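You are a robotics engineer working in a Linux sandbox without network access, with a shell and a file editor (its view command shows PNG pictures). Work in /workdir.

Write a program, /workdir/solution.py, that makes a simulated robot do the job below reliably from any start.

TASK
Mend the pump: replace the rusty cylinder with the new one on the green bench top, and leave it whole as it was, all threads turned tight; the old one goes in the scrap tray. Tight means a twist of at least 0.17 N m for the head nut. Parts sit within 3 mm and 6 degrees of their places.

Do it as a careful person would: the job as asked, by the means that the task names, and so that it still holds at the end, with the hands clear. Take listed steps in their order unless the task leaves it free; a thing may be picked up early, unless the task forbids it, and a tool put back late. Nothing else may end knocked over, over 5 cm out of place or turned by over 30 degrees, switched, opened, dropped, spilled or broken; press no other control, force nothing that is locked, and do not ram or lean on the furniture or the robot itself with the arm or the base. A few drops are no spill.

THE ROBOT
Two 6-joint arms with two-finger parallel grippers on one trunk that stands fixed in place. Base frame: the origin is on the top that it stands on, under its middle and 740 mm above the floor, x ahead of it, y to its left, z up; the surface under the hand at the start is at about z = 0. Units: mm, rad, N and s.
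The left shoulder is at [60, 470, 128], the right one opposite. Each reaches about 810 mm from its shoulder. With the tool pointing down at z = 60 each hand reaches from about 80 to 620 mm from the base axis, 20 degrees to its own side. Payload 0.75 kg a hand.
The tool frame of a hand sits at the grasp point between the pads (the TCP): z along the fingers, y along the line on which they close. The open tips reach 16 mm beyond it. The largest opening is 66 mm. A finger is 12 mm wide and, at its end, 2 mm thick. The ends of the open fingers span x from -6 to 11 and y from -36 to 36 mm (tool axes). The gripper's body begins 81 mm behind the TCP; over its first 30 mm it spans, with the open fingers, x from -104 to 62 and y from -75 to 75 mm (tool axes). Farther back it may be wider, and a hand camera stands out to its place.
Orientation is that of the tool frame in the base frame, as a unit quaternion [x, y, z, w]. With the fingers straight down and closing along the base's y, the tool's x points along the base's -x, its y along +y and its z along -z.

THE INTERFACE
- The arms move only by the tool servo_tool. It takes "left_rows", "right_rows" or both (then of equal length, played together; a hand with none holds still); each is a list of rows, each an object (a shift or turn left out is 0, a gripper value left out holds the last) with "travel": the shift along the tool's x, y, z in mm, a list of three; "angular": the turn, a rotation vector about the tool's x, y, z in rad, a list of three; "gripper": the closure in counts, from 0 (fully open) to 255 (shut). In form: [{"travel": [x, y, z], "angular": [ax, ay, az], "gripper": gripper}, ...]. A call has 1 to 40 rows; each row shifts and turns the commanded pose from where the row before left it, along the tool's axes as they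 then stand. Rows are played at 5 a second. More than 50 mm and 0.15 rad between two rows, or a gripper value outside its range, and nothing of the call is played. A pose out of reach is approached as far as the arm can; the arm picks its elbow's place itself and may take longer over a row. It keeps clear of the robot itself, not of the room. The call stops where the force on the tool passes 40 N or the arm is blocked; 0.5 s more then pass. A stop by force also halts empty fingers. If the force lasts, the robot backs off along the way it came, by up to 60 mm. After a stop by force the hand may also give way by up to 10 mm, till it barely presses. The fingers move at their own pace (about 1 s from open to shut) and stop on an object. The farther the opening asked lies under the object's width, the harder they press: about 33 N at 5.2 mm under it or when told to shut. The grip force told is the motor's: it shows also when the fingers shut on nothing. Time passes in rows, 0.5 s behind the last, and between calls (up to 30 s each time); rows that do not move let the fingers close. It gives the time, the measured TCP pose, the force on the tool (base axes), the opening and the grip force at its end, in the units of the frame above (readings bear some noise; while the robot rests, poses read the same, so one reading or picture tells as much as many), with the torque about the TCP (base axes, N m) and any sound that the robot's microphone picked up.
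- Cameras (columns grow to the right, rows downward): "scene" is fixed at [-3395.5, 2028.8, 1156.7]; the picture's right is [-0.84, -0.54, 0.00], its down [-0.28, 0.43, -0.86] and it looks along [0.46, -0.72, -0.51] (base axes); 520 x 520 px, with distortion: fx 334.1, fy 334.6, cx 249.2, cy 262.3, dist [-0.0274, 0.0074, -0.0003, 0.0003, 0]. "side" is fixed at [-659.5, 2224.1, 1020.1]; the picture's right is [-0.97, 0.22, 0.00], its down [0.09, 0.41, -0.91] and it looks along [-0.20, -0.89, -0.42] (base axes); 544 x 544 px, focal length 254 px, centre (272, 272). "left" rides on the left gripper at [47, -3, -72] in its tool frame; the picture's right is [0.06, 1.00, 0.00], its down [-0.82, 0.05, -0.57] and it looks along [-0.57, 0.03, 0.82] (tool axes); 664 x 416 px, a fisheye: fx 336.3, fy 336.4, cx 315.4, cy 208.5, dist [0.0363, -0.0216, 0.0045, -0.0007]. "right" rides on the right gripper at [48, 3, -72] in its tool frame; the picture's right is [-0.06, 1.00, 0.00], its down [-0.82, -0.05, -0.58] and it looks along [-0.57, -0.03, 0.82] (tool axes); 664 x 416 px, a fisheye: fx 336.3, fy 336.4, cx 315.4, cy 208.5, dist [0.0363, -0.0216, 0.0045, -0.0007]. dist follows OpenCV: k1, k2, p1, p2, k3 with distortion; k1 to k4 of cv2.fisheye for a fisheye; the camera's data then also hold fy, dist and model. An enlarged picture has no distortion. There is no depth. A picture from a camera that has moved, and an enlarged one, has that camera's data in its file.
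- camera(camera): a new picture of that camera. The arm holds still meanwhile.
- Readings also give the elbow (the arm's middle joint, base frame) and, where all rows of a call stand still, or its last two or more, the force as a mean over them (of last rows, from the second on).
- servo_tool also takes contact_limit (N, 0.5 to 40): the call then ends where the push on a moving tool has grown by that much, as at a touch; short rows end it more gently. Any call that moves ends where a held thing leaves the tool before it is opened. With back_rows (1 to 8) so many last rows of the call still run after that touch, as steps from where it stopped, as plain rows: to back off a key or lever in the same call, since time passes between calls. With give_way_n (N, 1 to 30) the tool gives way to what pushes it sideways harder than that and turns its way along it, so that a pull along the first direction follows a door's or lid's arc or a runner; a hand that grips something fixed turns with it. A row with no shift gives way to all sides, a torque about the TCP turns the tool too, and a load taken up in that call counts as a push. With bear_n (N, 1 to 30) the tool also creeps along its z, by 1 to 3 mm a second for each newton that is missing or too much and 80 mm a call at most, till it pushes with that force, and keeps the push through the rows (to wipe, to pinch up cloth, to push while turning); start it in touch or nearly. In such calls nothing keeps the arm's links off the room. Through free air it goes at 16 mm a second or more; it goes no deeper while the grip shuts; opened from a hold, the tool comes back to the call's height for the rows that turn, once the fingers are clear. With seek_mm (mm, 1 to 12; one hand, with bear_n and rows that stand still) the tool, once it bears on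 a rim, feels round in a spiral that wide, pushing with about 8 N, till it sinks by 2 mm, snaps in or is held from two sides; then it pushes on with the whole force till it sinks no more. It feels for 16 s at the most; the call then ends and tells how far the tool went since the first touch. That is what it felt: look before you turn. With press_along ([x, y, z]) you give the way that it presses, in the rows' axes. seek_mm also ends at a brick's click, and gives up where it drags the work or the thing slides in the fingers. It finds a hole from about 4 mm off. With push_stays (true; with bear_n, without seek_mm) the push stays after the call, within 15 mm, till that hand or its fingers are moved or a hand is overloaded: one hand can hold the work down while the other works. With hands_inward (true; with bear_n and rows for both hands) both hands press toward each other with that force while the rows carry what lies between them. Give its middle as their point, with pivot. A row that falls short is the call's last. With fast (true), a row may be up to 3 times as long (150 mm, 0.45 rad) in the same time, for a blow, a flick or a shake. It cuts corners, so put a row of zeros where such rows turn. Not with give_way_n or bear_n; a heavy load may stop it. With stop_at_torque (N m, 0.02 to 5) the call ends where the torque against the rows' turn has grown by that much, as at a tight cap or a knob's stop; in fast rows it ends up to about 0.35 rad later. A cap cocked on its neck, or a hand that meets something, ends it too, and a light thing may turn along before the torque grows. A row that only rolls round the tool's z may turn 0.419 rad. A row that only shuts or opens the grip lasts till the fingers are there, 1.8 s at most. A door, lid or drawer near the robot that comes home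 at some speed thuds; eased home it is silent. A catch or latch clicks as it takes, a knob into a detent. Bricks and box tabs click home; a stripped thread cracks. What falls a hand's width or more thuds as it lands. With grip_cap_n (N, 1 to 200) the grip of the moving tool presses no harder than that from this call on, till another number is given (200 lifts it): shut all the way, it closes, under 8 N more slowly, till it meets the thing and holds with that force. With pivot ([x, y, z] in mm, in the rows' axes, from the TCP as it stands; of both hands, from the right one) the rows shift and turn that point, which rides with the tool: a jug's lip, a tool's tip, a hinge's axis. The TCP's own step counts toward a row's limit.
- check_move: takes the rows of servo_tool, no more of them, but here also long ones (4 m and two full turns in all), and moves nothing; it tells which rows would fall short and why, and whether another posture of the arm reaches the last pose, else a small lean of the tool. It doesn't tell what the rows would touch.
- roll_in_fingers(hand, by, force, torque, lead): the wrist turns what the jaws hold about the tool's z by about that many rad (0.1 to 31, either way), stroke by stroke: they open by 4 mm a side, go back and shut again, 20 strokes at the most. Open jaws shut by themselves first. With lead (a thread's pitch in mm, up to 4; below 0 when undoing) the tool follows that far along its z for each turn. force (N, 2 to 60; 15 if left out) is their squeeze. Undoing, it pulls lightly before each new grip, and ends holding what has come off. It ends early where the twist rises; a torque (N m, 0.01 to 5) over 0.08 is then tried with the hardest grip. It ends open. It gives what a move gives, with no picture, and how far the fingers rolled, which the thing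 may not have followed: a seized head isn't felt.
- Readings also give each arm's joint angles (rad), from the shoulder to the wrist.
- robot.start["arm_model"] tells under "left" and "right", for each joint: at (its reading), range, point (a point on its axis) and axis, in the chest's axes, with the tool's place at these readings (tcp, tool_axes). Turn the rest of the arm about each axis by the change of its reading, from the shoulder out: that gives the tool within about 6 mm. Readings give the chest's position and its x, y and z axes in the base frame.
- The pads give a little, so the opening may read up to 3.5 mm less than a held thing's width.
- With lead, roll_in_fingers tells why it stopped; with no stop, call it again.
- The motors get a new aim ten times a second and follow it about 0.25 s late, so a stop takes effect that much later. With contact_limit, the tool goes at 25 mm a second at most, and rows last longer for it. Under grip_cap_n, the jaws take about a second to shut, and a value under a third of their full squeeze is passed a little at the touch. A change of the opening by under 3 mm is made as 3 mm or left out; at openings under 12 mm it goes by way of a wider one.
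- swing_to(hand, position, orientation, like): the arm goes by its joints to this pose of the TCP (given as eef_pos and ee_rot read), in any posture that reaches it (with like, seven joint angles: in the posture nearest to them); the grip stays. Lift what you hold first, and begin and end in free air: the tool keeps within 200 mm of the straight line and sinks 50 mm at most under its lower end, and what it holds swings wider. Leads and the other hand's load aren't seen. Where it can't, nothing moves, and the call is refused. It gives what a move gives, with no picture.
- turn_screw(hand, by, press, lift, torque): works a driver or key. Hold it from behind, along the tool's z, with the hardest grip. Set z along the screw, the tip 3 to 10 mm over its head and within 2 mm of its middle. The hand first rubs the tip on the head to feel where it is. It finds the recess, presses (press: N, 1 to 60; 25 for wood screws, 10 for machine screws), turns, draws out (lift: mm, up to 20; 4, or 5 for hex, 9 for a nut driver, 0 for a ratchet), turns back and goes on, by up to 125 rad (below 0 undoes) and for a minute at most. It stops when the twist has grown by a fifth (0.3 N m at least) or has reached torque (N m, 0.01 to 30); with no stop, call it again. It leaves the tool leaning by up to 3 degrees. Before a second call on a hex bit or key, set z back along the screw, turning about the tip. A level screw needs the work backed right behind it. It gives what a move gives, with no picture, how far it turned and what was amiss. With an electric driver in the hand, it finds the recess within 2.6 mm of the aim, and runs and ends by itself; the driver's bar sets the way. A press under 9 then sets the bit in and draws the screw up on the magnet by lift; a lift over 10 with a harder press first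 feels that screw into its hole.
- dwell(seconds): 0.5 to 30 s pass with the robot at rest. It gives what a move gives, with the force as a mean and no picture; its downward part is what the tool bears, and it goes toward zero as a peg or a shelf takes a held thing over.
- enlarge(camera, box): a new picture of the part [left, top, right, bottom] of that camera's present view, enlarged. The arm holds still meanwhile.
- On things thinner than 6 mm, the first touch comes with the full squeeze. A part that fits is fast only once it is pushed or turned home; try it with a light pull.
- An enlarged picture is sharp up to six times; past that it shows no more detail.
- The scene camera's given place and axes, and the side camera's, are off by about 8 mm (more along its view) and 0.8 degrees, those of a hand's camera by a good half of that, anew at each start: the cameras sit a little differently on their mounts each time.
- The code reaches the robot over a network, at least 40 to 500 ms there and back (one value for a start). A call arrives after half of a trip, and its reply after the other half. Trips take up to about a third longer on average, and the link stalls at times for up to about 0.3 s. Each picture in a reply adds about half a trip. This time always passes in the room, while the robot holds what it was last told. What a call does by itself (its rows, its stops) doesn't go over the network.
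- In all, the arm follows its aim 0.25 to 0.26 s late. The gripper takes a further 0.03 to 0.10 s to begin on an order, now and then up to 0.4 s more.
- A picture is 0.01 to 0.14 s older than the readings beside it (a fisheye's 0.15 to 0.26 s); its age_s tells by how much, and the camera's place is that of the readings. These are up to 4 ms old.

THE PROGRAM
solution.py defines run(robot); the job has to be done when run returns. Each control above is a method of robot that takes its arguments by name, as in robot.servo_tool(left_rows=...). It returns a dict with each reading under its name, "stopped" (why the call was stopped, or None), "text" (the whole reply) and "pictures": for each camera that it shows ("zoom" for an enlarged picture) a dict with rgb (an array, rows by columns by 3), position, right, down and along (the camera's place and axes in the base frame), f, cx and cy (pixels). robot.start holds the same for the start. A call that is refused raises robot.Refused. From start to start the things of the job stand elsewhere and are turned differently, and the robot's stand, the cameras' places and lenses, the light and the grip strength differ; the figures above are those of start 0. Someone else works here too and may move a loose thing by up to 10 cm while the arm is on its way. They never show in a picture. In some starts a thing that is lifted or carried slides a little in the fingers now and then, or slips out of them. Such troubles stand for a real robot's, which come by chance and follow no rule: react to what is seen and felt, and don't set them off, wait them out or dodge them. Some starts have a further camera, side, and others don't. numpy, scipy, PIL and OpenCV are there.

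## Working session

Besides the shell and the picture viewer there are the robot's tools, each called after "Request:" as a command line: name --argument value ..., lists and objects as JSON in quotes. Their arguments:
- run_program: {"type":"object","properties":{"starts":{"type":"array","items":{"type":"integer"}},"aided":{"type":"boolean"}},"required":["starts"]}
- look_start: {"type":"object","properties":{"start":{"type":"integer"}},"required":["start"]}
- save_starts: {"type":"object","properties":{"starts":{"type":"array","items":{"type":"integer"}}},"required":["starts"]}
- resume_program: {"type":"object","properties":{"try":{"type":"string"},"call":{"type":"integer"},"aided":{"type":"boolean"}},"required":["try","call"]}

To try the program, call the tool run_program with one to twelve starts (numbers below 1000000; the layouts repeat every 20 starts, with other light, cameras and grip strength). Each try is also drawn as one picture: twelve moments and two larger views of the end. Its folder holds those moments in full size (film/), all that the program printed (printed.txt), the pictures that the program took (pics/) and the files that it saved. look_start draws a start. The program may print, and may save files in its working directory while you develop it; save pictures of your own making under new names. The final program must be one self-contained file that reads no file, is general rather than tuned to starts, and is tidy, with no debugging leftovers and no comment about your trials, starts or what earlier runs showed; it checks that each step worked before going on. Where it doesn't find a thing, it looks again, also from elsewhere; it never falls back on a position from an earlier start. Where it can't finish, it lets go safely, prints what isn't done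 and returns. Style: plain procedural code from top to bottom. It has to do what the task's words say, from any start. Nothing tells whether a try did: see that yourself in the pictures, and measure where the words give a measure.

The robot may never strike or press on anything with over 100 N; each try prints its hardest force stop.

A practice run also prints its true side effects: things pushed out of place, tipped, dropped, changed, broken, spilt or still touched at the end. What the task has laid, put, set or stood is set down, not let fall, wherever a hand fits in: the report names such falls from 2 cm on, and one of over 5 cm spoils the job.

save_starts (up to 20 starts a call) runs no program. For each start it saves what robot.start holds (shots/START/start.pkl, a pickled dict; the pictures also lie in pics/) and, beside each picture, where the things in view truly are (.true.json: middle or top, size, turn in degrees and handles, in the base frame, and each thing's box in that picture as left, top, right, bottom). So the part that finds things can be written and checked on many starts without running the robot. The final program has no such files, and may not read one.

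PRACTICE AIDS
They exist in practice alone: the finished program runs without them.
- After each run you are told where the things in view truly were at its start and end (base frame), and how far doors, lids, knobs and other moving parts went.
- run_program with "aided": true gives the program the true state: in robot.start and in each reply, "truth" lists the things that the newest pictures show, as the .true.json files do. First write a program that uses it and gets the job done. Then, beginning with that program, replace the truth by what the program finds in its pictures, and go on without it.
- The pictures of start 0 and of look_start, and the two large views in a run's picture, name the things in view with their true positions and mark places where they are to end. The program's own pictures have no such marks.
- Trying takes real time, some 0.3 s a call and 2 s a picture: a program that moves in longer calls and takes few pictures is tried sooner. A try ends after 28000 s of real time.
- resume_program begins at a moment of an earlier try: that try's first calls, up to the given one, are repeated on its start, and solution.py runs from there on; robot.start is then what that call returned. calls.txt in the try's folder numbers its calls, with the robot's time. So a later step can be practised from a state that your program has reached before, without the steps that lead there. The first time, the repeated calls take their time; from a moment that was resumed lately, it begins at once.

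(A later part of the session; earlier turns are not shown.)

Request:
run_program --starts '[333,320,321,322,323,324,325,326]'

```text
start 333: the program ran to its end; ended at 1141 s after 572 calls; force stops 0; side effects: none; picture: runs/059_start333/film.png
truly, at the start (base frame, mm): cylinder middle [54.0, -264.0, 25.0], turned -119.0 degrees; valve plate middle [175.0, 25.0, 154.0], turned -90.0 degrees; head gasket middle [175.0, 25.0, 160.0], turned -90.0 degrees; head cover middle [175.0, 25.0, 176.0], turned -90.0 degrees; cylinder middle [175.0, -165.0, 125.0], turned -90.0 degrees; valve plate middle [175.0, -165.0, 154.0], turned -90.0 degrees; head gasket middle [175.0, -165.0, 160.0], turned -90.0 degrees; head cover middle [175.0, -165.0, 175.0], turned -90.0 degrees; copper pipe middle [175.0, -70.0, 203.0], turned -90.0 degrees; head nut middle [136.0, 25.0, 194.0], turned -90.0 degrees; head nut middle [214.0, 25.0, 194.0], turned -90.0 degrees; head nut middle [136.0, -165.0, 194.0], turned -90.0 degrees; head nut middle [214.0, -165.0, 194.0], turned -90.0 degrees; rusty cylinder middle [175.0, 25.0, 125.0], turned -90.0 degrees; pump scrap top [135.0, 202.0, 4.0], turned -121.0 degrees; leaflet middle [375.0, -423.0, 133.0], turned -91.0 degrees
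truly, at the end (base frame, mm): cylinder middle [175.0, 25.0, 125.0], turned -134.0 degrees; valve plate middle [175.0, 24.0, 154.0], turned -90.0 degrees; head gasket middle [175.0, 25.0, 160.0], turned -90.0 degrees; head cover middle [175.0, 25.0, 175.0], turned -90.0 degrees; cylinder middle [175.0, -165.0, 125.0], turned -90.0 degrees; valve plate middle [175.0, -165.0, 154.0], turned -90.0 degrees; head gasket middle [175.0, -165.0, 160.0], turned -90.0 degrees; head cover middle [175.0, -165.0, 175.0], turned -90.0 degrees; copper pipe middle [175.0, -70.0, 203.0], turned -90.0 degrees; head nut middle [136.0, 25.0, 194.0], turned 18.0 degrees; head nut middle [214.0, 25.0, 194.0], turned 2.0 degrees; head nut middle [136.0, -165.0, 194.0], turned -90.0 degrees; head nut middle [214.0, -165.0, 194.0], turned -90.0 degrees; rusty cylinder middle [136.0, 203.0, 29.0], turned -89.0 degrees; pump scrap top [135.0, 202.0, 4.0], turned -121.0 degrees; leaflet middle [375.0, -423.0, 133.0], turned -91.0 degrees
Setback: the nut is not where it was.
The pump is mended.

start 320: the program ran to its end; ended at 1153 s after 453 calls; force stops 6, the hardest at 60 N; side effects: none; picture: runs/059_start320/film.png
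truly, at the start (base frame, mm): cylinder middle [357.0, 84.0, 25.0], turned -99.0 degrees; valve plate middle [175.0, 75.0, 154.0], turned -90.0 degrees; head gasket middle [175.0, 75.0, 160.0], turned -90.0 degrees; head cover middle [175.0, 75.0, 176.0], turned -90.0 degrees; cylinder middle [175.0, -115.0, 125.0], turned -90.0 degrees; valve plate middle [175.0, -115.0, 154.0], turned -90.0 degrees; head gasket middle [175.0, -115.0, 160.0], turned -90.0 degrees; head cover middle [175.0, -115.0, 175.0], turned -90.0 degrees; copper pipe middle [175.0, -20.0, 203.0], turned -90.0 degrees; head nut middle [136.0, 75.0, 194.0], turned -90.0 degrees; head nut middle [214.0, 75.0, 194.0], turned -90.0 degrees; head nut middle [136.0, -115.0, 194.0], turned -90.0 degrees; head nut middle [214.0, -115.0, 194.0], turned -90.0 degrees; rusty cylinder middle [175.0, 75.0, 125.0], turned -90.0 degrees; pump scrap top [317.0, 217.0, 4.0], turned -122.0 degrees; leaflet middle [387.0, -242.0, 133.0], turned -88.0 degrees
truly, at the end (base frame, mm): cylinder middle [175.0, 75.0, 125.0], turned -54.0 degrees; valve plate middle [175.0, 75.0, 154.0], turned -90.0 degrees; head gasket middle [235.0, 347.0, 2.0], turned -123.0 degrees; head cover middle [-41.0, 324.0, 14.0], turned -105.0 degrees; cylinder middle [175.0, -115.0, 125.0], turned -90.0 degrees; valve plate middle [175.0, -115.0, 154.0], turned -90.0 degrees; head gasket middle [175.0, -115.0, 160.0], turned -90.0 degrees; head cover middle [175.0, -115.0, 175.0], turned -90.0 degrees; copper pipe middle [175.0, -115.0, 189.0], turned -180.0 degrees; head nut middle [141.0, 245.0, 10.0], turned 93.0 degrees; head nut middle [231.0, 260.0, 10.0], turned -178.0 degrees; head nut middle [136.0, -115.0, 194.0],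 turned -90.0 degrees; head nut middle [214.0, -115.0, 194.0], turned -90.0 degrees; rusty cylinder middle [317.0, 216.0, 29.0], turned -90.0 degrees; pump scrap top [317.0, 217.0, 4.0], turned -122.0 degrees; leaflet middle [387.0, -242.0, 133.0], turned -88.0 degrees
Setback: the gasket slipped out of the fingers.
Setback: stopped in row 8 (left hand): the force on the tool passed its limit at 56 N (the readings are from after the stop); the commanded pose is now the measured one.
Setback: stopped in row 7 (left hand): the force on the tool passed its limit at 59 N (the readings are from after the stop); the commanded pose is now the measured one.
Setback: stopped in row 11 (left hand): the force on the tool passed its limit at 45 N (the readings are from after the stop); the commanded pose is now the measured one.
Setback: stopped in row 7 (left hand): the force on the tool passed its limit at 60 N (the readings are from after the stop); the commanded pose is now the measured one.
Stopped: the left arm is stopped again and again. Not done: build head, fit nuts, fit pipe.
The left hand is not yet clear: the left arm is stopped again and again.

start 321: the program ran to its end; ended at 1097 s after 588 calls; force stops 1, the hardest at 41 N; side effects: none; picture: runs/059_start321/film.png
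truly, at the start (base frame, mm): cylinder middle [179.0, -219.0, 25.0], turned 48.0 degrees; valve plate middle [125.0, 125.0, 154.0], turned -90.0 degrees; head gasket middle [125.0, 125.0, 160.0], turned -90.0 degrees; head cover middle [125.0, 125.0, 176.0], turned -90.0 degrees; cylinder middle [125.0, -65.0, 125.0], turned -90.0 degrees; head cover middle [125.0, -65.0, 175.0], turned -90.0 degrees; head nut middle [164.0, 125.0, 194.0], turned -90.0 degrees; rusty cylinder middle [125.0, 125.0, 125.0], turned -90.0 degrees; pump scrap top [213.0, 317.0, 4.0], turned -95.0 degrees; leaflet middle [339.0, -265.0, 133.0], turned -90.0 degrees; scrap tray middle [213.0, 317.0, 13.0], turned -95.0 degrees
truly, at the end (base frame, mm): cylinder middle [126.0, 125.0, 125.0], turned 37.0 degrees; valve plate middle [125.0, 125.0, 154.0], turned -90.0 degrees; head gasket middle [126.0, 125.0, 160.0], turned -90.0 degrees; head cover middle [126.0, 125.0, 175.0], turned -90.0 degrees; cylinder middle [125.0, -65.0, 125.0], turned -90.0 degrees; valve plate middle [125.0, -65.0, 154.0], turned -90.0 degrees; head gasket middle [125.0, -65.0, 160.0], turned -90.0 degrees; head cover middle [125.0, -65.0, 175.0], turned -90.0 degrees; copper pipe middle [125.0, 29.0, 203.0], turned -91.0 degrees; head nut middle [86.0, 125.0, 194.0], turned -24.0 degrees; head nut middle [164.0, 125.0, 194.0], turned -3.0 degrees; head nut middle [86.0, -65.0, 194.0], turned -90.0 degrees; head nut middle [164.0, -65.0, 194.0], turned -90.0 degrees; rusty cylinder middle [213.0, 317.0, 29.0], turned -90.0 degrees; pump scrap top [213.0, 317.0, 4.0], turned -95.0 degrees; leaflet middle [339.0, -265.0, 133.0], turned -90.0 degrees
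Setback: stopped in row 12 (left hand): the force on the tool passed its limit at 41 N (the readings are from after the stop); the commanded pose is now the measured one.
The pump is mended.

start 322: the program ran to its end; ended at 1198 s after 589 calls; force stops 0; side effects: none; picture: runs/059_start322/film.png
truly, at the start (base frame, mm): cylinder middle [114.0, -326.0, 25.0], turned -97.0 degrees; valve plate middle [175.0, 25.0, 154.0], turned -90.0 degrees; head gasket middle [175.0, 25.0, 160.0], turned -90.0 degrees; head cover middle [175.0, 25.0, 176.0], turned -90.0 degrees; head gasket middle [175.0, -165.0, 160.0], turned -90.0 degrees; head cover middle [175.0, -165.0, 175.0], turned -90.0 degrees; copper pipe middle [175.0, -70.0, 203.0], turned -90.0 degrees; head nut middle [136.0, 25.0, 194.0], turned -90.0 degrees; head nut middle [214.0, 25.0, 194.0], turned -90.0 degrees; head nut middle [136.0, -165.0, 194.0], turned -90.0 degrees; head nut middle [214.0, -165.0, 194.0], turned -90.0 degrees; rusty cylinder middle [175.0, 25.0, 125.0], turned -90.0 degrees; pump scrap top [139.0, 223.0, 4.0], turned -111.0 degrees; leaflet middle [369.0, -326.0, 133.0], turned -96.0 degrees; chip shield middle [200.0, 640.0, 29.0], turned 0.0 degrees; collet block middle [200.0, 690.0, 9.0], turned -90.0 degrees
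truly, at the end (base frame, mm): cylinder middle [175.0, 25.0, 125.0], turned 159.0 degrees; valve plate middle [175.0, 24.0, 154.0], turned -90.0 degrees; head gasket middle [174.0, 25.0, 160.0], turned -90.0 degrees; head cover middle [174.0, 25.0, 175.0], turned -90.0 degrees; cylinder middle [175.0, -165.0, 125.0], turned -90.0 degrees; valve plate middle [175.0, -165.0, 154.0], turned -90.0 degrees; head gasket middle [175.0, -165.0, 160.0], turned -90.0 degrees; head cover middle [175.0, -165.0, 175.0], turned -90.0 degrees; copper pipe middle [175.0, -69.0, 203.0], turned -90.0 degrees; head nut middle [136.0, 25.0, 194.0], turned 0.0 degrees; head nut middle [214.0, 25.0, 194.0], turned -96.0 degrees; head nut middle [136.0, -165.0, 194.0], turned -90.0 degrees; head nut middle [214.0, -165.0, 194.0], turned -90.0 degrees; rusty cylinder middle [137.0, 223.0, 29.0], turned -90.0 degrees; pump scrap top [139.0, 223.0, 4.0], turned -111.0 degrees; leaflet middle [369.0, -326.0, 133.0], turned -96.0 degrees
Setback: a pose is out of reach.
Setback: the nut is not where it was.
The pump is mended.

start 323: the program ran to its end; ended at 1041 s after 560 calls; force stops 0; side effects: none; picture: runs/059_start323/film.png
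truly, at the start (base frame, mm): cylinder middle [186.0, -297.0, 25.0], turned -50.0 degrees; valve plate middle [125.0, 75.0, 154.0], turned -90.0 degrees; head gasket middle [125.0, 75.0, 160.0], turned -90.0 degrees; head cover middle [125.0, 75.0, 176.0], turned -90.0 degrees; cylinder middle [125.0, -115.0, 125.0], turned -90.0 degrees; valve plate middle [125.0, -115.0, 154.0], turned -90.0 degrees; head gasket middle [125.0, -115.0, 160.0], turned -90.0 degrees; head cover middle [125.0, -115.0, 175.0], turned -90.0 degrees; copper pipe middle [125.0, -20.0, 203.0], turned -90.0 degrees; head nut middle [86.0, 75.0, 194.0], turned -90.0 degrees; head nut middle [164.0, 75.0, 194.0], turned -90.0 degrees; head nut middle [86.0, -115.0, 194.0], turned -90.0 degrees; head nut middle [164.0, -115.0, 194.0], turned -90.0 degrees; rusty cylinder middle [125.0, 75.0, 125.0], turned -90.0 degrees; pump scrap top [46.0, 237.0, 4.0], turned -54.0 degrees; leaflet middle [342.0, -219.0, 133.0], turned -91.0 degrees
truly, at the end (base frame, mm): cylinder middle [125.0, 75.0, 125.0], turned 0.0 degrees; valve plate middle [125.0, 74.0, 154.0], turned -90.0 degrees; head gasket middle [125.0, 74.0, 160.0], turned -90.0 degrees; head cover middle [125.0, 74.0, 175.0], turned -90.0 degrees; cylinder middle [125.0, -115.0, 125.0], turned -90.0 degrees; valve plate middle [125.0, -115.0, 154.0], turned -90.0 degrees; head gasket middle [125.0, -115.0, 160.0], turned -90.0 degrees; head cover middle [125.0, -115.0, 175.0], turned -90.0 degrees; copper pipe middle [125.0, -20.0, 203.0], turned -90.0 degrees; head nut middle [86.0, 75.0, 194.0], turned -32.0 degrees; head nut middle [164.0, 75.0, 194.0], turned 7.0 degrees; head nut middle [86.0, -115.0, 194.0], turned -90.0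 degrees; head nut middle [164.0, -115.0, 194.0], turned -90.0 degrees; rusty cylinder middle [46.0, 238.0, 29.0], turned -45.0 degrees; pump scrap top [46.0, 237.0, 4.0], turned -54.0 degrees; leaflet middle [342.0, -219.0, 133.0], turned -91.0 degrees
The pump is mended.

start 324: the program ran to its end; ended at 1233 s after 549 calls; force stops 0; side effects: none; picture: runs/059_start324/film.png
truly, at the start (base frame, mm): cylinder middle [164.0, -298.0, 25.0], turned 40.0 degrees; valve plate middle [125.0, 75.0, 154.0], turned -90.0 degrees; head gasket middle [125.0, 75.0, 160.0], turned -90.0 degrees; head cover middle [125.0, 75.0, 176.0], turned -90.0 degrees; cylinder middle [125.0, -115.0, 125.0], turned -90.0 degrees; valve plate middle [125.0, -115.0, 154.0], turned -90.0 degrees; head gasket middle [125.0, -115.0, 160.0], turned -90.0 degrees; head cover middle [125.0, -115.0, 175.0], turned -90.0 degrees; copper pipe middle [125.0, -20.0, 203.0], turned -90.0 degrees; head nut middle [164.0, 75.0, 194.0], turned -90.0 degrees; head nut middle [86.0, -115.0, 194.0], turned -90.0 degrees; head nut middle [164.0, -115.0, 194.0], turned -90.0 degrees; rusty cylinder middle [125.0, 75.0, 125.0], turned -90.0 degrees; pump scrap top [111.0, 282.0, 4.0], turned -121.0 degrees; leaflet middle [322.0, -326.0, 133.0], turned -91.0 degrees; scrap tray middle [111.0, 282.0, 13.0], turned -121.0 degrees
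truly, at the end (base frame, mm): cylinder middle [126.0, 75.0, 125.0], turned 119.0 degrees; valve plate middle [125.0, 75.0, 154.0], turned -90.0 degrees; head gasket middle [125.0, 75.0, 160.0], turned -90.0 degrees; head cover middle [125.0, 75.0, 175.0], turned -90.0 degrees; cylinder middle [125.0, -115.0, 125.0], turned -90.0 degrees; valve plate middle [125.0, -115.0, 154.0], turned -90.0 degrees; head gasket middle [125.0, -115.0, 160.0], turned -90.0 degrees; head cover middle [125.0, -115.0, 175.0], turned -90.0 degrees; copper pipe middle [125.0, -21.0, 203.0], turned -90.0 degrees; head nut middle [86.0, 75.0, 194.0], turned -24.0 degrees; head nut middle [164.0, 75.0, 194.0], turned 44.0 degrees; head nut middle [86.0, -115.0, 194.0], turned -90.0 degrees; head nut middle [164.0, -115.0, 194.0], turned -90.0 degrees; rusty cylinder middle [111.0, 281.0, 29.0], turned -90.0 degrees; pump scrap top [111.0, 282.0, 4.0], turned -121.0 degrees; leaflet middle [322.0, -326.0, 133.0], turned -91.0 degrees
The pump is mended.

start 325: the program ran to its end; ended at 1101 s after 535 calls; force stops 0; side effects: none; picture: runs/059_start325/film.png
truly, at the start (base frame, mm): cylinder middle [91.0, -277.0, 25.0], turned 2.0 degrees; valve plate middle [125.0, 125.0, 154.0], turned -90.0 degrees; head gasket middle [125.0, 125.0, 160.0], turned -90.0 degrees; head cover middle [125.0, 125.0, 176.0], turned -90.0 degrees; cylinder middle [125.0, -65.0, 125.0], turned -90.0 degrees; valve plate middle [125.0, -65.0, 154.0], turned -90.0 degrees; head gasket middle [125.0, -65.0, 160.0], turned -90.0 degrees; head cover middle [125.0, -65.0, 175.0], turned -90.0 degrees; copper pipe middle [125.0, 30.0, 203.0], turned -90.0 degrees; head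 nut middle [86.0, 125.0, 194.0], turned -90.0 degrees; head nut middle [164.0, 125.0, 194.0], turned -90.0 degrees; head nut middle [86.0, -65.0, 194.0], turned -90.0 degrees; head nut middle [164.0, -65.0, 194.0], turned -90.0 degrees; rusty cylinder middle [125.0, 125.0, 125.0], turned -90.0 degrees; pump scrap top [273.0, 291.0, 4.0], turned -56.0 degrees; scrap tray middle [273.0, 291.0, 13.0], turned -56.0 degrees
truly, at the end (base frame, mm): cylinder middle [125.0, 125.0, 125.0], turned 66.0 degrees; valve plate middle [124.0, 126.0, 154.0], turned -90.0 degrees; head gasket middle [125.0, 124.0, 160.0], turned -90.0 degrees; head cover middle [125.0, 124.0, 175.0], turned -90.0 degrees; cylinder middle [125.0, -65.0, 125.0], turned -90.0 degrees; valve plate middle [125.0, -65.0, 154.0], turned -90.0 degrees; head gasket middle [125.0, -65.0, 160.0], turned -90.0 degrees; head cover middle [125.0, -65.0, 175.0], turned -90.0 degrees; copper pipe middle [125.0, 30.0, 203.0], turned -90.0 degrees; head nut middle [86.0, 125.0, 194.0], turned 41.0 degrees; head nut middle [164.0, 125.0, 194.0], turned 72.0 degrees; head nut middle [86.0, -65.0, 194.0], turned -90.0 degrees; head nut middle [164.0, -65.0, 194.0], turned -90.0 degrees; rusty cylinder middle [272.0, 290.0, 29.0], turned -90.0 degrees; pump scrap top [273.0, 291.0, 4.0], turned -56.0 degrees; leaflet middle [316.0, -221.0, 133.0], turned -86.0 degrees
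The pump is mended.

start 326: the program ran to its end; ended at 1463 s after 682 calls; force stops 0; side effects: none; picture: runs/059_start326/film.png
truly, at the start (base frame, mm): cylinder middle [211.0, -227.0, 25.0], turned 131.0 degrees; head cover middle [175.0, 125.0, 176.0], turned -90.0 degrees; cylinder middle [175.0, -65.0, 125.0], turned -90.0 degrees; valve plate middle [175.0, -65.0, 154.0], turned -90.0 degrees; head gasket middle [175.0, -65.0, 160.0], turned -90.0 degrees; head cover middle [175.0, -65.0, 175.0], turned -90.0 degrees; copper pipe middle [175.0, 30.0, 203.0], turned -90.0 degrees; head nut middle [136.0, 125.0, 194.0], turned -90.0 degrees; head nut middle [214.0, 125.0, 194.0], turned -90.0 degrees; head nut middle [136.0, -65.0, 194.0], turned -90.0 degrees; head nut middle [214.0, -65.0, 194.0], turned -90.0 degrees; pump scrap top [355.0, 140.0, 4.0], turned 113.0 degrees; leaflet middle [370.0, -303.0, 133.0], turned -92.0 degrees; scrap tray middle [355.0, 140.0, 13.0], turned 113.0 degrees
truly, at the end (base frame, mm): cylinder middle [175.0, 125.0, 125.0], turned 136.0 degrees; valve plate middle [175.0, 125.0, 154.0], turned -90.0 degrees; head gasket middle [174.0, 126.0, 160.0], turned -90.0 degrees; head cover middle [174.0, 126.0, 175.0], turned -90.0 degrees; cylinder middle [175.0, -65.0, 125.0], turned -90.0 degrees; valve plate middle [175.0, -65.0, 154.0], turned -90.0 degrees; head gasket middle [175.0, -65.0, 160.0], turned -90.0 degrees; head cover middle [175.0, -65.0, 175.0], turned -90.0 degrees; copper pipe middle [174.0, 31.0, 203.0], turned -90.0 degrees; head nut middle [136.0, 125.0, 194.0], turned 54.0 degrees; head nut middle [214.0, 125.0, 194.0], turned -19.0 degrees; head nut middle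 [136.0, -65.0, 194.0], turned -90.0 degrees; head nut middle [214.0, -65.0, 194.0], turned -90.0 degrees; rusty cylinder middle [354.0, 138.0, 29.0], turned -60.0 degrees; pump scrap top [355.0, 140.0, 4.0], turned 113.0 degrees; leaflet middle [370.0, -303.0, 133.0], turned -92.0 degrees
Setback: the plate is not where it was.
The pump is mended.
```

```bash
cd /workdir; ls runs | tail -12; cat runs/059_start320/printed.txt; wc -l runs/059_start320/calls.txt; tail -70 runs/059_start320/calls.txt; ls runs/059_start320/pics | tail -40
```

```text
055_start213
056_start214
057_start201
058_start213
059_start320
059_start321
059_start322
059_start323
059_start324
059_start325
059_start326
059_start333
Setback: the gasket slipped out of the fingers.
Setback: stopped in row 8 (left hand): the force on the tool passed its limit at 56 N (the readings are from after the stop); the commanded pose is now the measured one.
Setback: stopped in row 7 (left hand): the force on the tool passed its limit at 59 N (the readings are from after the stop); the commanded pose is now the measured one.
Setback: stopped in row 11 (left hand): the force on the tool passed its limit at 45 N (the readings are from after the stop); the commanded pose is now the measured one.
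Setback: stopped in row 7 (left hand): the force on the tool passed its limit at 60 N (the readings are from after the stop); the commanded pose is now the measured one.
Stopped: the left arm is stopped again and again. Not done: build head, fit nuts, fit pipe.
The left hand is not yet clear: the left arm is stopped again and again.
453 runs/059_start320/calls.txt
384 960.8 s camera
385 962.7 s camera
386 963.9 s check_move
387 970.9 s servo_tool
388 971.3 s camera
389 974.1 s servo_tool
390 977.0 s servo_tool
391 979.2 s servo_tool
392 981.7 s servo_tool
393 982.1 s camera
394 989.2 s servo_tool
395 989.7 s check_move
396 994.3 s servo_tool
397 994.7 s camera
398 995.4 s check_move
399 1004.4 s servo_tool
400 1004.8 s camera
401 1005.6 s check_move
402 1014.6 s servo_tool
403 1016.7 s servo_tool
404 1017.1 s camera
405 1017.8 s check_move
406 1022.1 s servo_tool
407 1022.6 s camera
408 1029.1 s camera
409 1030.2 s check_move
410 1035.8 s servo_tool
411 1036.2 s camera
412 1039.2 s servo_tool
413 1041.3 s servo_tool
414 1043.8 s servo_tool
415 1044.2 s camera
416 1050.3 s servo_tool
417 1050.8 s check_move
418 1057.1 s servo_tool
419 1057.5 s camera
420 1058.2 s check_move
421 1062.2 s servo_tool
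422 1062.6 s camera
423 1063.3 s check_move
424 1067.3 s servo_tool
425 1067.7 s camera
426 1068.6 s check_move
427 1077.8 s servo_tool
428 1080.2 s servo_tool
429 1080.6 s camera
430 1087.8 s camera
431 1088.9 s check_move
432 1095.3 s servo_tool
433 1095.7 s camera
434 1098.9 s servo_tool
435 1101.1 s servo_tool
436 1103.6 s servo_tool
437 1104.0 s camera
438 1110.5 s servo_tool
439 1110.9 s camera
440 1112.1 s check_move
441 1117.3 s servo_tool
442 1117.7 s camera
443 1121.0 s servo_tool
444 1123.1 s servo_tool
445 1125.6 s servo_tool
446 1126.0 s camera
447 1130.3 s servo_tool
448 1143.4 s servo_tool
449 1145.1 s servo_tool
450 1146.6 s servo_tool
451 1147.9 s servo_tool
452 1150.5 s servo_tool
453 1153.2 s servo_tool
434_left.json
434_left.png
437_left.json
437_left.png
442_left.json
442_left.png
447_left.json
447_left.png
450_left.json
450_left.png
454_left.json
454_left.png
457_left.json
457_left.png
458_left.json
458_left.png
461_left.json
461_left.png
466_left.json
466_left.png
470_left.json
470_left.png
473_left.json
473_left.png
476_left.json
476_left.png
480_left.json
480_left.png
481_left.json
481_left.png
484_left.json
484_left.png
489_left.json
489_left.png
491_left.json
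491_left.png
494_left.json
494_left.png
498_left.json
498_left.png
```

```bash
cd /workdir; cat src/d_arm.py
```

```text
# ---------------------------------------------------------------- the arms

JOINTS = [0, 1, 3, 4, 5, 6]
FRICTION = np.array([3, 17, 8, 3, 4.5, 4.5]) * 1e-3
CALIBRATION_DOUBT = np.array([300, 300, 2, 0.003, 0.003, 0.5, 1e-4, 0.04, 0.04, 0.05, 0.05, 0.05, 0.012, 0.012])


def new_arm(robot, name, scene, bench):
    """What is known of an arm: its chain, readings, aim, friction and calibration, and the world that it works in."""
    model, picture = robot.start["arm_model"][name], robot.start["pictures"][name]
    axes = np.array(model["axis"])[JOINTS]
    tool = pose_of(model["tcp"], Rotation.from_matrix(np.transpose(model["tool_axes"])).as_rotvec())
    chest = pose_of(robot.start["chest position"])
    view = Rotation.from_matrix(np.transpose([picture["right"], picture["down"], picture["along"]]))
    hand = pose_of(robot.start[name + "_eef_pos"], Rotation.from_quat(robot.start[name + "_ee_rot"]).as_rotvec())
    arm = {"robot": robot, "name": name, "side": 1 if name == "left" else -1, "tool": chest @ tool,
           "axes": axes / norm(axes, axis=1, keepdims=True), "points": carry(chest, np.array(model["point"])[JOINTS]),
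           "zero": np.array(model["at"])[JOINTS], "range": np.array(model["range"])[JOINTS],
           "mount": inv(hand) @ pose_of(picture["position"], view.as_rotvec()),
           "calibration": np.zeros(len(CALIBRATION_DOUBT)), "sightings": [], "local": None, "load": None,
           "friction": FRICTION.copy(), "aim doubt": np.full(6, 0.004), "stops": 0, "scene": scene, "bench": bench}
    note_readings(arm, robot.start)
    arm["aim"] = arm["joints"]
    return arm


def note_readings(arm, reply):
    name = arm["name"]
    arm["joints"], arm["opening"] = np.array(reply[name + "_joint angles"])[JOINTS], reply[name + "_grip_width"]
    arm["reply"] = reply


def chain(arm, joints):
    """The tool's pose in the base frame, and each joint's axis and a point on it."""
    pose, axes, points = np.eye(4), np.empty((6, 3)), np.empty((6, 3))
    for k, (axis, point, angle) in enumerate(zip(arm["axes"], arm["points"], joints - arm["zero"])):
        axes[k], points[k] = pose[:3, :3] @ axis, carry(pose, point)
        turn = pose_of(turn=axis * angle)
        turn[:3, 3] = point - turn[:3, :3] @ point
        pose = pose @ turn
    return pose @ arm["tool"], axes, points


def jacobian(pose, axes, points):
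    return np.vstack([np.cross(axes, pose[:3, 3] - points).T, axes.T])


def solve_chain(arm, pose, joints):
    for _ in range(40):
        links = chain(arm, joints)
        miss = gap(links[0], pose)
        if norm(miss[:3]) < 0.01 and norm(miss[3:]) < 1e-4:
            return joints
        change = np.linalg.solve(jacobian(*links), miss)
        joints = joints + change / max(1, np.abs(change).max() / 0.3)
    return None


def joint_errors(arm, joints, calibration):
    """By how much the joints truly differ from their readings: an offset each, and sag at shoulder and elbow."""
    points = chain(arm, joints)[2][:, :2]
    levers = np.array([norm(points[4] - points[1]) / 400 - 1, norm(points[4] - points[2]) / 290 - 1])
    return calibration[6:12] + np.r_[0, calibration[12:] * levers, 0, 0, 0]


def true_joints(arm, joints):
    errors = joint_errors(arm, joints, arm["calibration"])
    if arm["local"]:
        seen_at, rest = arm["local"]
        errors = errors + rest * np.exp(-np.sum((joints - seen_at)[:5] ** 2) / 0.4 ** 2)
    return joints + errors


def tool_pose(arm):
    return nudge(arm["calibration"][:6]) @ chain(arm, true_joints(arm, arm["joints"]))[0]


def spare_reach(arm, poses):
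    """How much farther than for these poses of the tool the wrist could get from the shoulder."""
    _, shoulder, elbow, _, wrist, _ = arm["points"]
    wrists = carry(inv(nudge(arm["calibration"][:6])) @ poses @ inv(arm["tool"]), wrist[None])[..., 0, :]
    return norm(elbow - shoulder) + norm(wrist - elbow) - norm(wrists - shoulder, axis=-1)


def joints_for(arm, pose, near):
    """The readings at which the tool truly has this pose, or None if it is out of reach."""
    if spare_reach(arm, pose) < 0:
        return None
    true = solve_chain(arm, inv(nudge(arm["calibration"][:6])) @ pose, true_joints(arm, near))
    if true is None:
        return None
    joints = true = (true + np.pi) % (2 * np.pi) - np.pi
    for _ in range(3):
        joints = joints + true - true_joints(arm, joints)
    low = np.minimum(arm["range"][:, 0] + 0.03, arm["joints"] - 0.002)
    high = np.maximum(arm["range"][:, 1] - 0.03, arm["joints"] + 0.002)
    return joints if ((joints > low) & (joints < high)).all() else None


def calibrate(arm, pose):
    """Take in that the tool has been seen at this pose."""
    arm["sightings"].append((arm["joints"], pose))
    if len(arm["sightings"]) > 24:
        joints = np.array([joints for joints, _ in arm["sightings"]])
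        nearest = (norm(joints[:, None] - joints, axis=2) + np.tri(len(joints)) * 9).min(1)
        del arm["sightings"][nearest.argmin()]
    scale = np.array([1, 1, 1, 300, 300, 300]) / 0.7
    for _ in range(3):
        calibration = arm["calibration"]
        base = nudge(calibration[:6])
        rows, misses = [np.diag(1 / CALIBRATION_DOUBT)], [-calibration / CALIBRATION_DOUBT]
        for joints, seen in arm["sightings"]:
            errors = joint_errors(arm, joints, calibration)
            tool, axes, points = chain(arm, joints + errors)
            tool = base @ tool
            by_joint = jacobian(tool, axes @ base[:3, :3].T, carry(base, points))
            by_turn = jacobian(tool, np.eye(3), base[:3, 3])
            levers = joint_errors(arm, joints, np.r_[np.zeros(12), 1, 1])[1:3]
            miss = gap(tool, seen) * scale
            trust = (1 + (norm(miss) / 4) ** 2) ** -0.5 if len(arm["sightings"]) > 6 else 1
            rows.append(np.c_[np.eye(6, 3), by_turn, by_joint, by_joint[:, 1:3] * levers] * scale[:, None] * trust)
            misses.append(miss * trust)
        arm["calibration"] = calibration + np.linalg.lstsq(np.vstack(rows), np.concatenate(misses))[0]
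    expected = arm["joints"] + joint_errors(arm, arm["joints"], arm["calibration"])
    true = solve_chain(arm, inv(nudge(arm["calibration"][:6])) @ pose, expected)
    arm["local"] = None if true is None else (arm["joints"], true - expected)


def send(arm, rows, **options):
    """Play rows; a stop is a setback, and so is a load that has left the fingers, even if they catch its rider."""
    for first in range(0, len(rows), 40):
        reply = arm["robot"].servo_tool(**{arm["name"] + "_rows": rows[first:first + 40]}, **options)
        note_readings(arm, reply)
        stop = reply["stopped"] or ("out of reach" in reply["text"] and "a pose is out of reach")
        if stop:
            arm["aim"], arm["aim doubt"] = arm["joints"], 2 * FRICTION
        load = arm["load"]
        rider = load and "bare" in load and abs(arm["opening"] - load["rider"]["width"]) < 1.1 and load["rider"]
        if load and (rider or "left the tool" in str(stop) or arm["opening"] < arm["held at"] / 2):
            arm["load"], load["pose"] = None, tool_pose(arm) @ arm["grip"]
            lose(load)
            if rider:
                arm["load"], arm["held at"], rider["state"] = rider, arm["opening"], "held"
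            raise Setback(f"the {load['kind']} slipped out of the fingers")
        if stop:
            arm["stops"] += 1
            raise Setback(stop) if arm["stops"] < 5 else Trouble(f"the {arm['name']} arm is stopped again and again")


def rows_through(arm, aims, most=(49, 0.148)):
    """Rows that take the arm from its present aim through these joint aims."""
    rows, poses = [], [chain(arm, aim)[0] for aim in [arm["aim"], *aims]]
    for start, end in zip(poses, poses[1:]):
        step = gap(start, end)
        parts = int(max(norm(step[:3]) / most[0], norm(step[3:]) / most[1])) + 1
        for part in range(parts):
            back = stepped(start, step * part / parts)[:3, :3].T
            rows.append({"travel": list(back @ step[:3] / parts), "angular": list(back @ step[3:] / parts)})
    return rows


def joint_path(arm, poses, pace, start=None):
    """Joint readings along straight lines through the poses, or None if a part of them is out of reach."""
    path = [arm["joints"] if start is None else start]
    here = nudge(arm["calibration"][:6]) @ chain(arm, true_joints(arm, path[0]))[0]
    for pose in poses:
        step = gap(here, pose)
        count = int(max(norm(step[:3]) / pace, norm(step[3:]) / min(0.13, pace / 150))) + 1
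        for part in range(1, count + 1):
            path.append(joints_for(arm, stepped(here, step * part / count), path[-1]))
            if path[-1] is None or np.abs(path[-1] - path[-2]).max() > 0.5:
                return None
        here = pose
    return path


def follow(arm, path, free=True, opening=None):
    """Run along a joint path, leading each joint by its friction, and let the joints rest at its end."""
    at, way, aims = path[0], np.zeros(6), []
    for joints in path[1:]:
        moving = np.abs(joints - at) > 0.0006
        way = np.where(moving, np.sign(joints - at), way)
        if not aims:
            aims.append(at + way * arm["friction"])
        at = np.where(moving, joints, at)
        aims.append(at + way * arm["friction"])
    rows = rows_through(arm, [*aims, aims[-1], at])
    if opening is not None:
        rows[0]["gripper"] = counts(opening)
    arm["aim"] = at
    send(arm, rows)
    if free:
        learn_friction(arm, way, arm["joints"] - at, np.abs(at - path[0]))


def learn_friction(arm, way, overshoot, distance):
    """Share a free move's error between the aim, which is not read back, and the joints' friction."""
    stuck = (np.abs(overshoot + way * distance) < 0.0012) & (distance < 0.004)
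    way = way * ~stuck
    doubt = arm["aim doubt"] ** 2 + (0.01 * norm(distance[:3])) ** 2 + 0.0008 ** 2
    gain = np.abs(way) * doubt / (doubt + (0.001 + 0.1 * FRICTION) ** 2)
    arm["aim"] = arm["aim"] + gain * overshoot
    arm["aim doubt"] = np.sqrt(doubt * (1 - gain))
    arm["friction"] = np.clip(arm["friction"] - 0.3 * (1 - gain) * way * overshoot, FRICTION / 3, FRICTION * 2)


def move(arm, *poses, pace=30, free=True, opening=None):
    path = joint_path(arm, poses, pace)
    if path is None:
        raise Setback(f"the {arm['name']} hand cannot reach {poses[-1][:3, 3].round()}")
    follow(arm, path, free, opening)


def settle(arm, pose, within=0.6):
    for _ in range(3):
        miss = gap(tool_pose(arm), pose)
        if norm(miss[:2]) < within and abs(miss[2]) < 1.5 * within and norm(miss[3:]) < 0.008:
            break
        move(arm, pose, pace=5)


def counts(opening):
    return float(np.clip(255 * (1 - opening / 66), 0, 255))


def set_fingers(arm, opening):
    send(arm, [{"gripper": counts(opening)}, {}])
```

```bash
cd /workdir; cat src/e_look.py; cat /tmp/sheet.py
```

```text
# ---------------------------------------------------------------- looking

HAND_DOUBT = np.array([1.2, 1.2, 1.2, 0.005, 0.005, 0.005])


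def snapshot(arm):
    """A new picture, with the camera's pose as the readings give it and with what the hand holds."""
    picture = arm["robot"].camera(camera=arm["name"])["pictures"][arm["name"]]
    picture["open"] = open_pixels(picture, arm["opening"], arm["mount"])
    DEV["arm"] = arm  # DEV
    place_eye(arm, picture)
    return picture


def place_eye(arm, picture):
    tool = tool_pose(arm)
    picture["eye"] = tool @ arm["mount"]
    picture["hand"] = [finger_shape(arm["opening"], tool)]
    if arm["load"]:
        arm["load"]["pose"] = tool @ arm["grip"]
        picture["hand"].append(arm["load"])


def find_mount(arm, picture):
    """Correct the camera's place on the hand by where it sees the open fingers."""
    picture = {**picture, "eye": arm["mount"], "hand": [], "open": np.ones(picture["rgb"].shape[:2])}
    fingers = finger_shape(arm["opening"], np.eye(4))
    steps = grid(span(10, 1), span(10, 1), span(10, 1), 0, 0, 0)
    found = search([picture], [fingers], [], arm["mount"], [5, 5, 5, 0.008, 0.008, 0.008], steps, blur=2)
    if found["share"] > 0.7:
        arm["mount"] = inv(found["motion"]) @ arm["mount"]
    return found["share"] > 0.7


def landmarks(scene):
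    return [shape for shape in scene.values() if shape["state"] == "fixed"]


def look(arm, wide=False):
    """A new picture; where it shows enough of the pump, that tells the hand's true pose."""
    picture = snapshot(arm)
    marks, screens, eye = landmarks(arm["scene"]), present(arm["scene"]), picture["eye"]
    if wide:
        steps = grid(0, 0, 0, span(0.1, 0.007), span(0.1, 0.007), span(0.075, 0.025))
        eye = inv(search([picture], marks, screens, eye, HAND_DOUBT * 10, steps, 5, 2)["motion"]) @ eye
    found = fit([{**picture, "eye": eye}], marks, screens, eye, HAND_DOUBT * (4 if wide else 1))
    if found["share"] < 0.7 and not wide:
        steps = grid(span(6, 2), span(6, 2), 0, span(0.03, 0.006), span(0.03, 0.006), 0)
        other = search([picture], marks, screens, eye, HAND_DOUBT * 2, steps)
        found = other if other["count"] > 1.15 * found["count"] else found
    before = tool_pose(arm)  # DEV
    if found["share"] > 0.6 and found["count"] > 50:
        calibrate(arm, inv(found["motion"]) @ eye @ inv(arm["mount"]))
        place_eye(arm, picture)
    trace("locate", arm, picture, f"{found['share']:.2f} {found['count']} {mm(gap(before, tool_pose(arm)))}")  # DEV
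    return picture


def find_pump(arm, picture):
    """Search the whole picture for the pump and tie the arm's frame to it."""
    marks, above = landmarks(arm["scene"]), np.array([0, 0, 1e4])
    tops = np.vstack([outline(shape, above) for shape in marks])
    tops = tops[(tops[:, 2] > NUT_Z - 1) & ~hidden(tops[:, :3], above, marks)][::3]
    steps = grid(span(140, 4) + 190, span(200, 4), 0, 0, 0, span(0.18, 0.06))
    tilts = grid(0, 0, span(12, 6), span(0.1, 0.02), span(0.1, 0.02), span(0.03, 0.03))
    head, tries = pose_of((0, arm["side"] * HEAD_Y, NUT_Z)), []
    for step in likely_steps(picture, tops, np.eye(4), steps, 6, 2.5):
        eye = inv(nudge(step)) @ picture["eye"]
        view = {**picture, "eye": eye, "hand": [finger_shape(arm["opening"], eye @ inv(arm["mount"]))]}
        view["eye"] = inv(search([view], marks, marks, head, HAND_DOUBT * 10, tilts, 3, 2.5)["motion"]) @ eye
        found = fit([view], marks, marks, head, HAND_DOUBT * 10)
        tries.append({**found, "eye": inv(found["motion"]) @ view["eye"]})
    best = max(tries, key=lambda found: found["count"])
    trace("find pump", arm, {**picture, "eye": best["eye"]}, f"{best['share']:.2f} {best['count']}")  # DEV
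    if best["share"] < 0.6 or best["count"] < 150:
        return False
    calibrate(arm, best["eye"] @ inv(arm["mount"]))
    return True


def agrees(found):
    return found["share"] > 0.55 and found["count"] >= 20


def spot(pictures, scene, shape):
    """Fit a thing that lies near where it is thought to be, and keep its pose if the pictures bear it out."""
    tilt = 0.004 if tilt_of(shape["pose"]) < 0.03 else 0.04
    found = search(pictures, [shape], present(scene), pose_of(shape["pose"][:3, 3]), [3, 3, 1.5, tilt, tilt, 0.03],
                   grid(span(6, 1), span(6, 1), 0, 0, 0, 0))
    before = shape["pose"]  # DEV
    if agrees(found):
        shape["pose"] = found["motion"] @ shape["pose"]
    trace("spot", DEV["arm"], pictures[-1], f"{found['share']:.2f} {found['count']} {shape['kind']} {mm(gap(before, shape['pose']))} at {shape['pose'][:3, 3].round(1)}")  # DEV
    return agrees(found)


def in_pocket(pictures, scene, valve, plate):
    """Whether pictures show the valve in the plate's pocket."""
    seen = {**valve, "pose": plate["pose"], "tumbled": True}
    return len(pictures) > 0 and spot(pictures, scene, seen) and norm(gap(plate["pose"], seen["pose"])[:3]) < 2.5


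def confirm(arm, shape):
    """Look whether a thing is where it is thought to be, and a plate still has its valve."""
    pictures = [look(arm)]
    there = spot(pictures, arm["scene"], shape)
    if there and shape["kind"] == "plate" and "bare" in shape:
        there = in_pocket(pictures, arm["scene"], shape["rider"], shape)
    if not there:
        lose(shape)
        raise Setback(f"the {shape['kind']} is not where it was")


def check_grip(arm, pictures=None):
    """Fit the held part in pictures of either hand, and note how it lies in the fingers."""
    pictures = pictures or [look(arm)]
    load, tool = arm["load"], tool_pose(arm)
    load["pose"] = tool @ arm["grip"]
    tips = tool @ pose_of((0, 0, TIP))
    doubt = [2, 0.7, 1.5, 0.06 if load["kind"] == "pipe" else 0.01, 0.015 if load["kind"] == "nut" else 0.04, 0.01]
    doubt = np.multiply(doubt, len(pictures))
    screens = [*present(arm["scene"]), finger_shape(arm["opening"], tool)]
    found = fit(pictures, [load], screens, tips, doubt)
    if found["share"] < 0.8:
        steps = grid(span(14, 1), 0, span(15, 1) + 5, 0, span(0.35, 0.05), 0)
        other = search(pictures, [load], screens, tips, doubt, steps, 5)
        found = other if other["count"] > 1.15 * found["count"] else found
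    before = arm["grip"]  # DEV
    if agrees(found):
        load["pose"] = found["motion"] @ load["pose"]
        arm["grip"] = inv(tool) @ load["pose"]
    trace("grip", DEV["arm"], pictures[-1], f"{found['share']:.2f} {found['count']} {load['kind']} {mm(gap(before, arm['grip']))} at {load['pose'][:3, 3].round(1)} {np.degrees(tilt_of(load['pose'])):.1f}", [load])  # DEV
    truth(pictures[-1], load)  # DEV


import sys,glob,cv2,numpy as np
run,out,a,b,step=sys.argv[1],sys.argv[2],int(sys.argv[3]),int(sys.argv[4]),int(sys.argv[5])
fs=[f for f in sorted(glob.glob(f'/workdir/runs/{run}/pics/*.png')) if 'scene' not in f and 'side' not in f]
print(len(fs))
fs=fs[a:b or None:step]
ims=[]
for f in fs:
    im=cv2.resize(cv2.imread(f),None,fx=0.36,fy=0.36,interpolation=cv2.INTER_AREA)
    cv2.putText(im,f.split('/')[-1][:-4],(3,12),0,0.4,(0,255,255),1); ims.append(im)
c=7
while len(ims)%c: ims.append(ims[0]*0)
cv2.imwrite(out,np.vstack([np.hstack(ims[i:i+c]) for i in range(0,len(ims),c)]))
```

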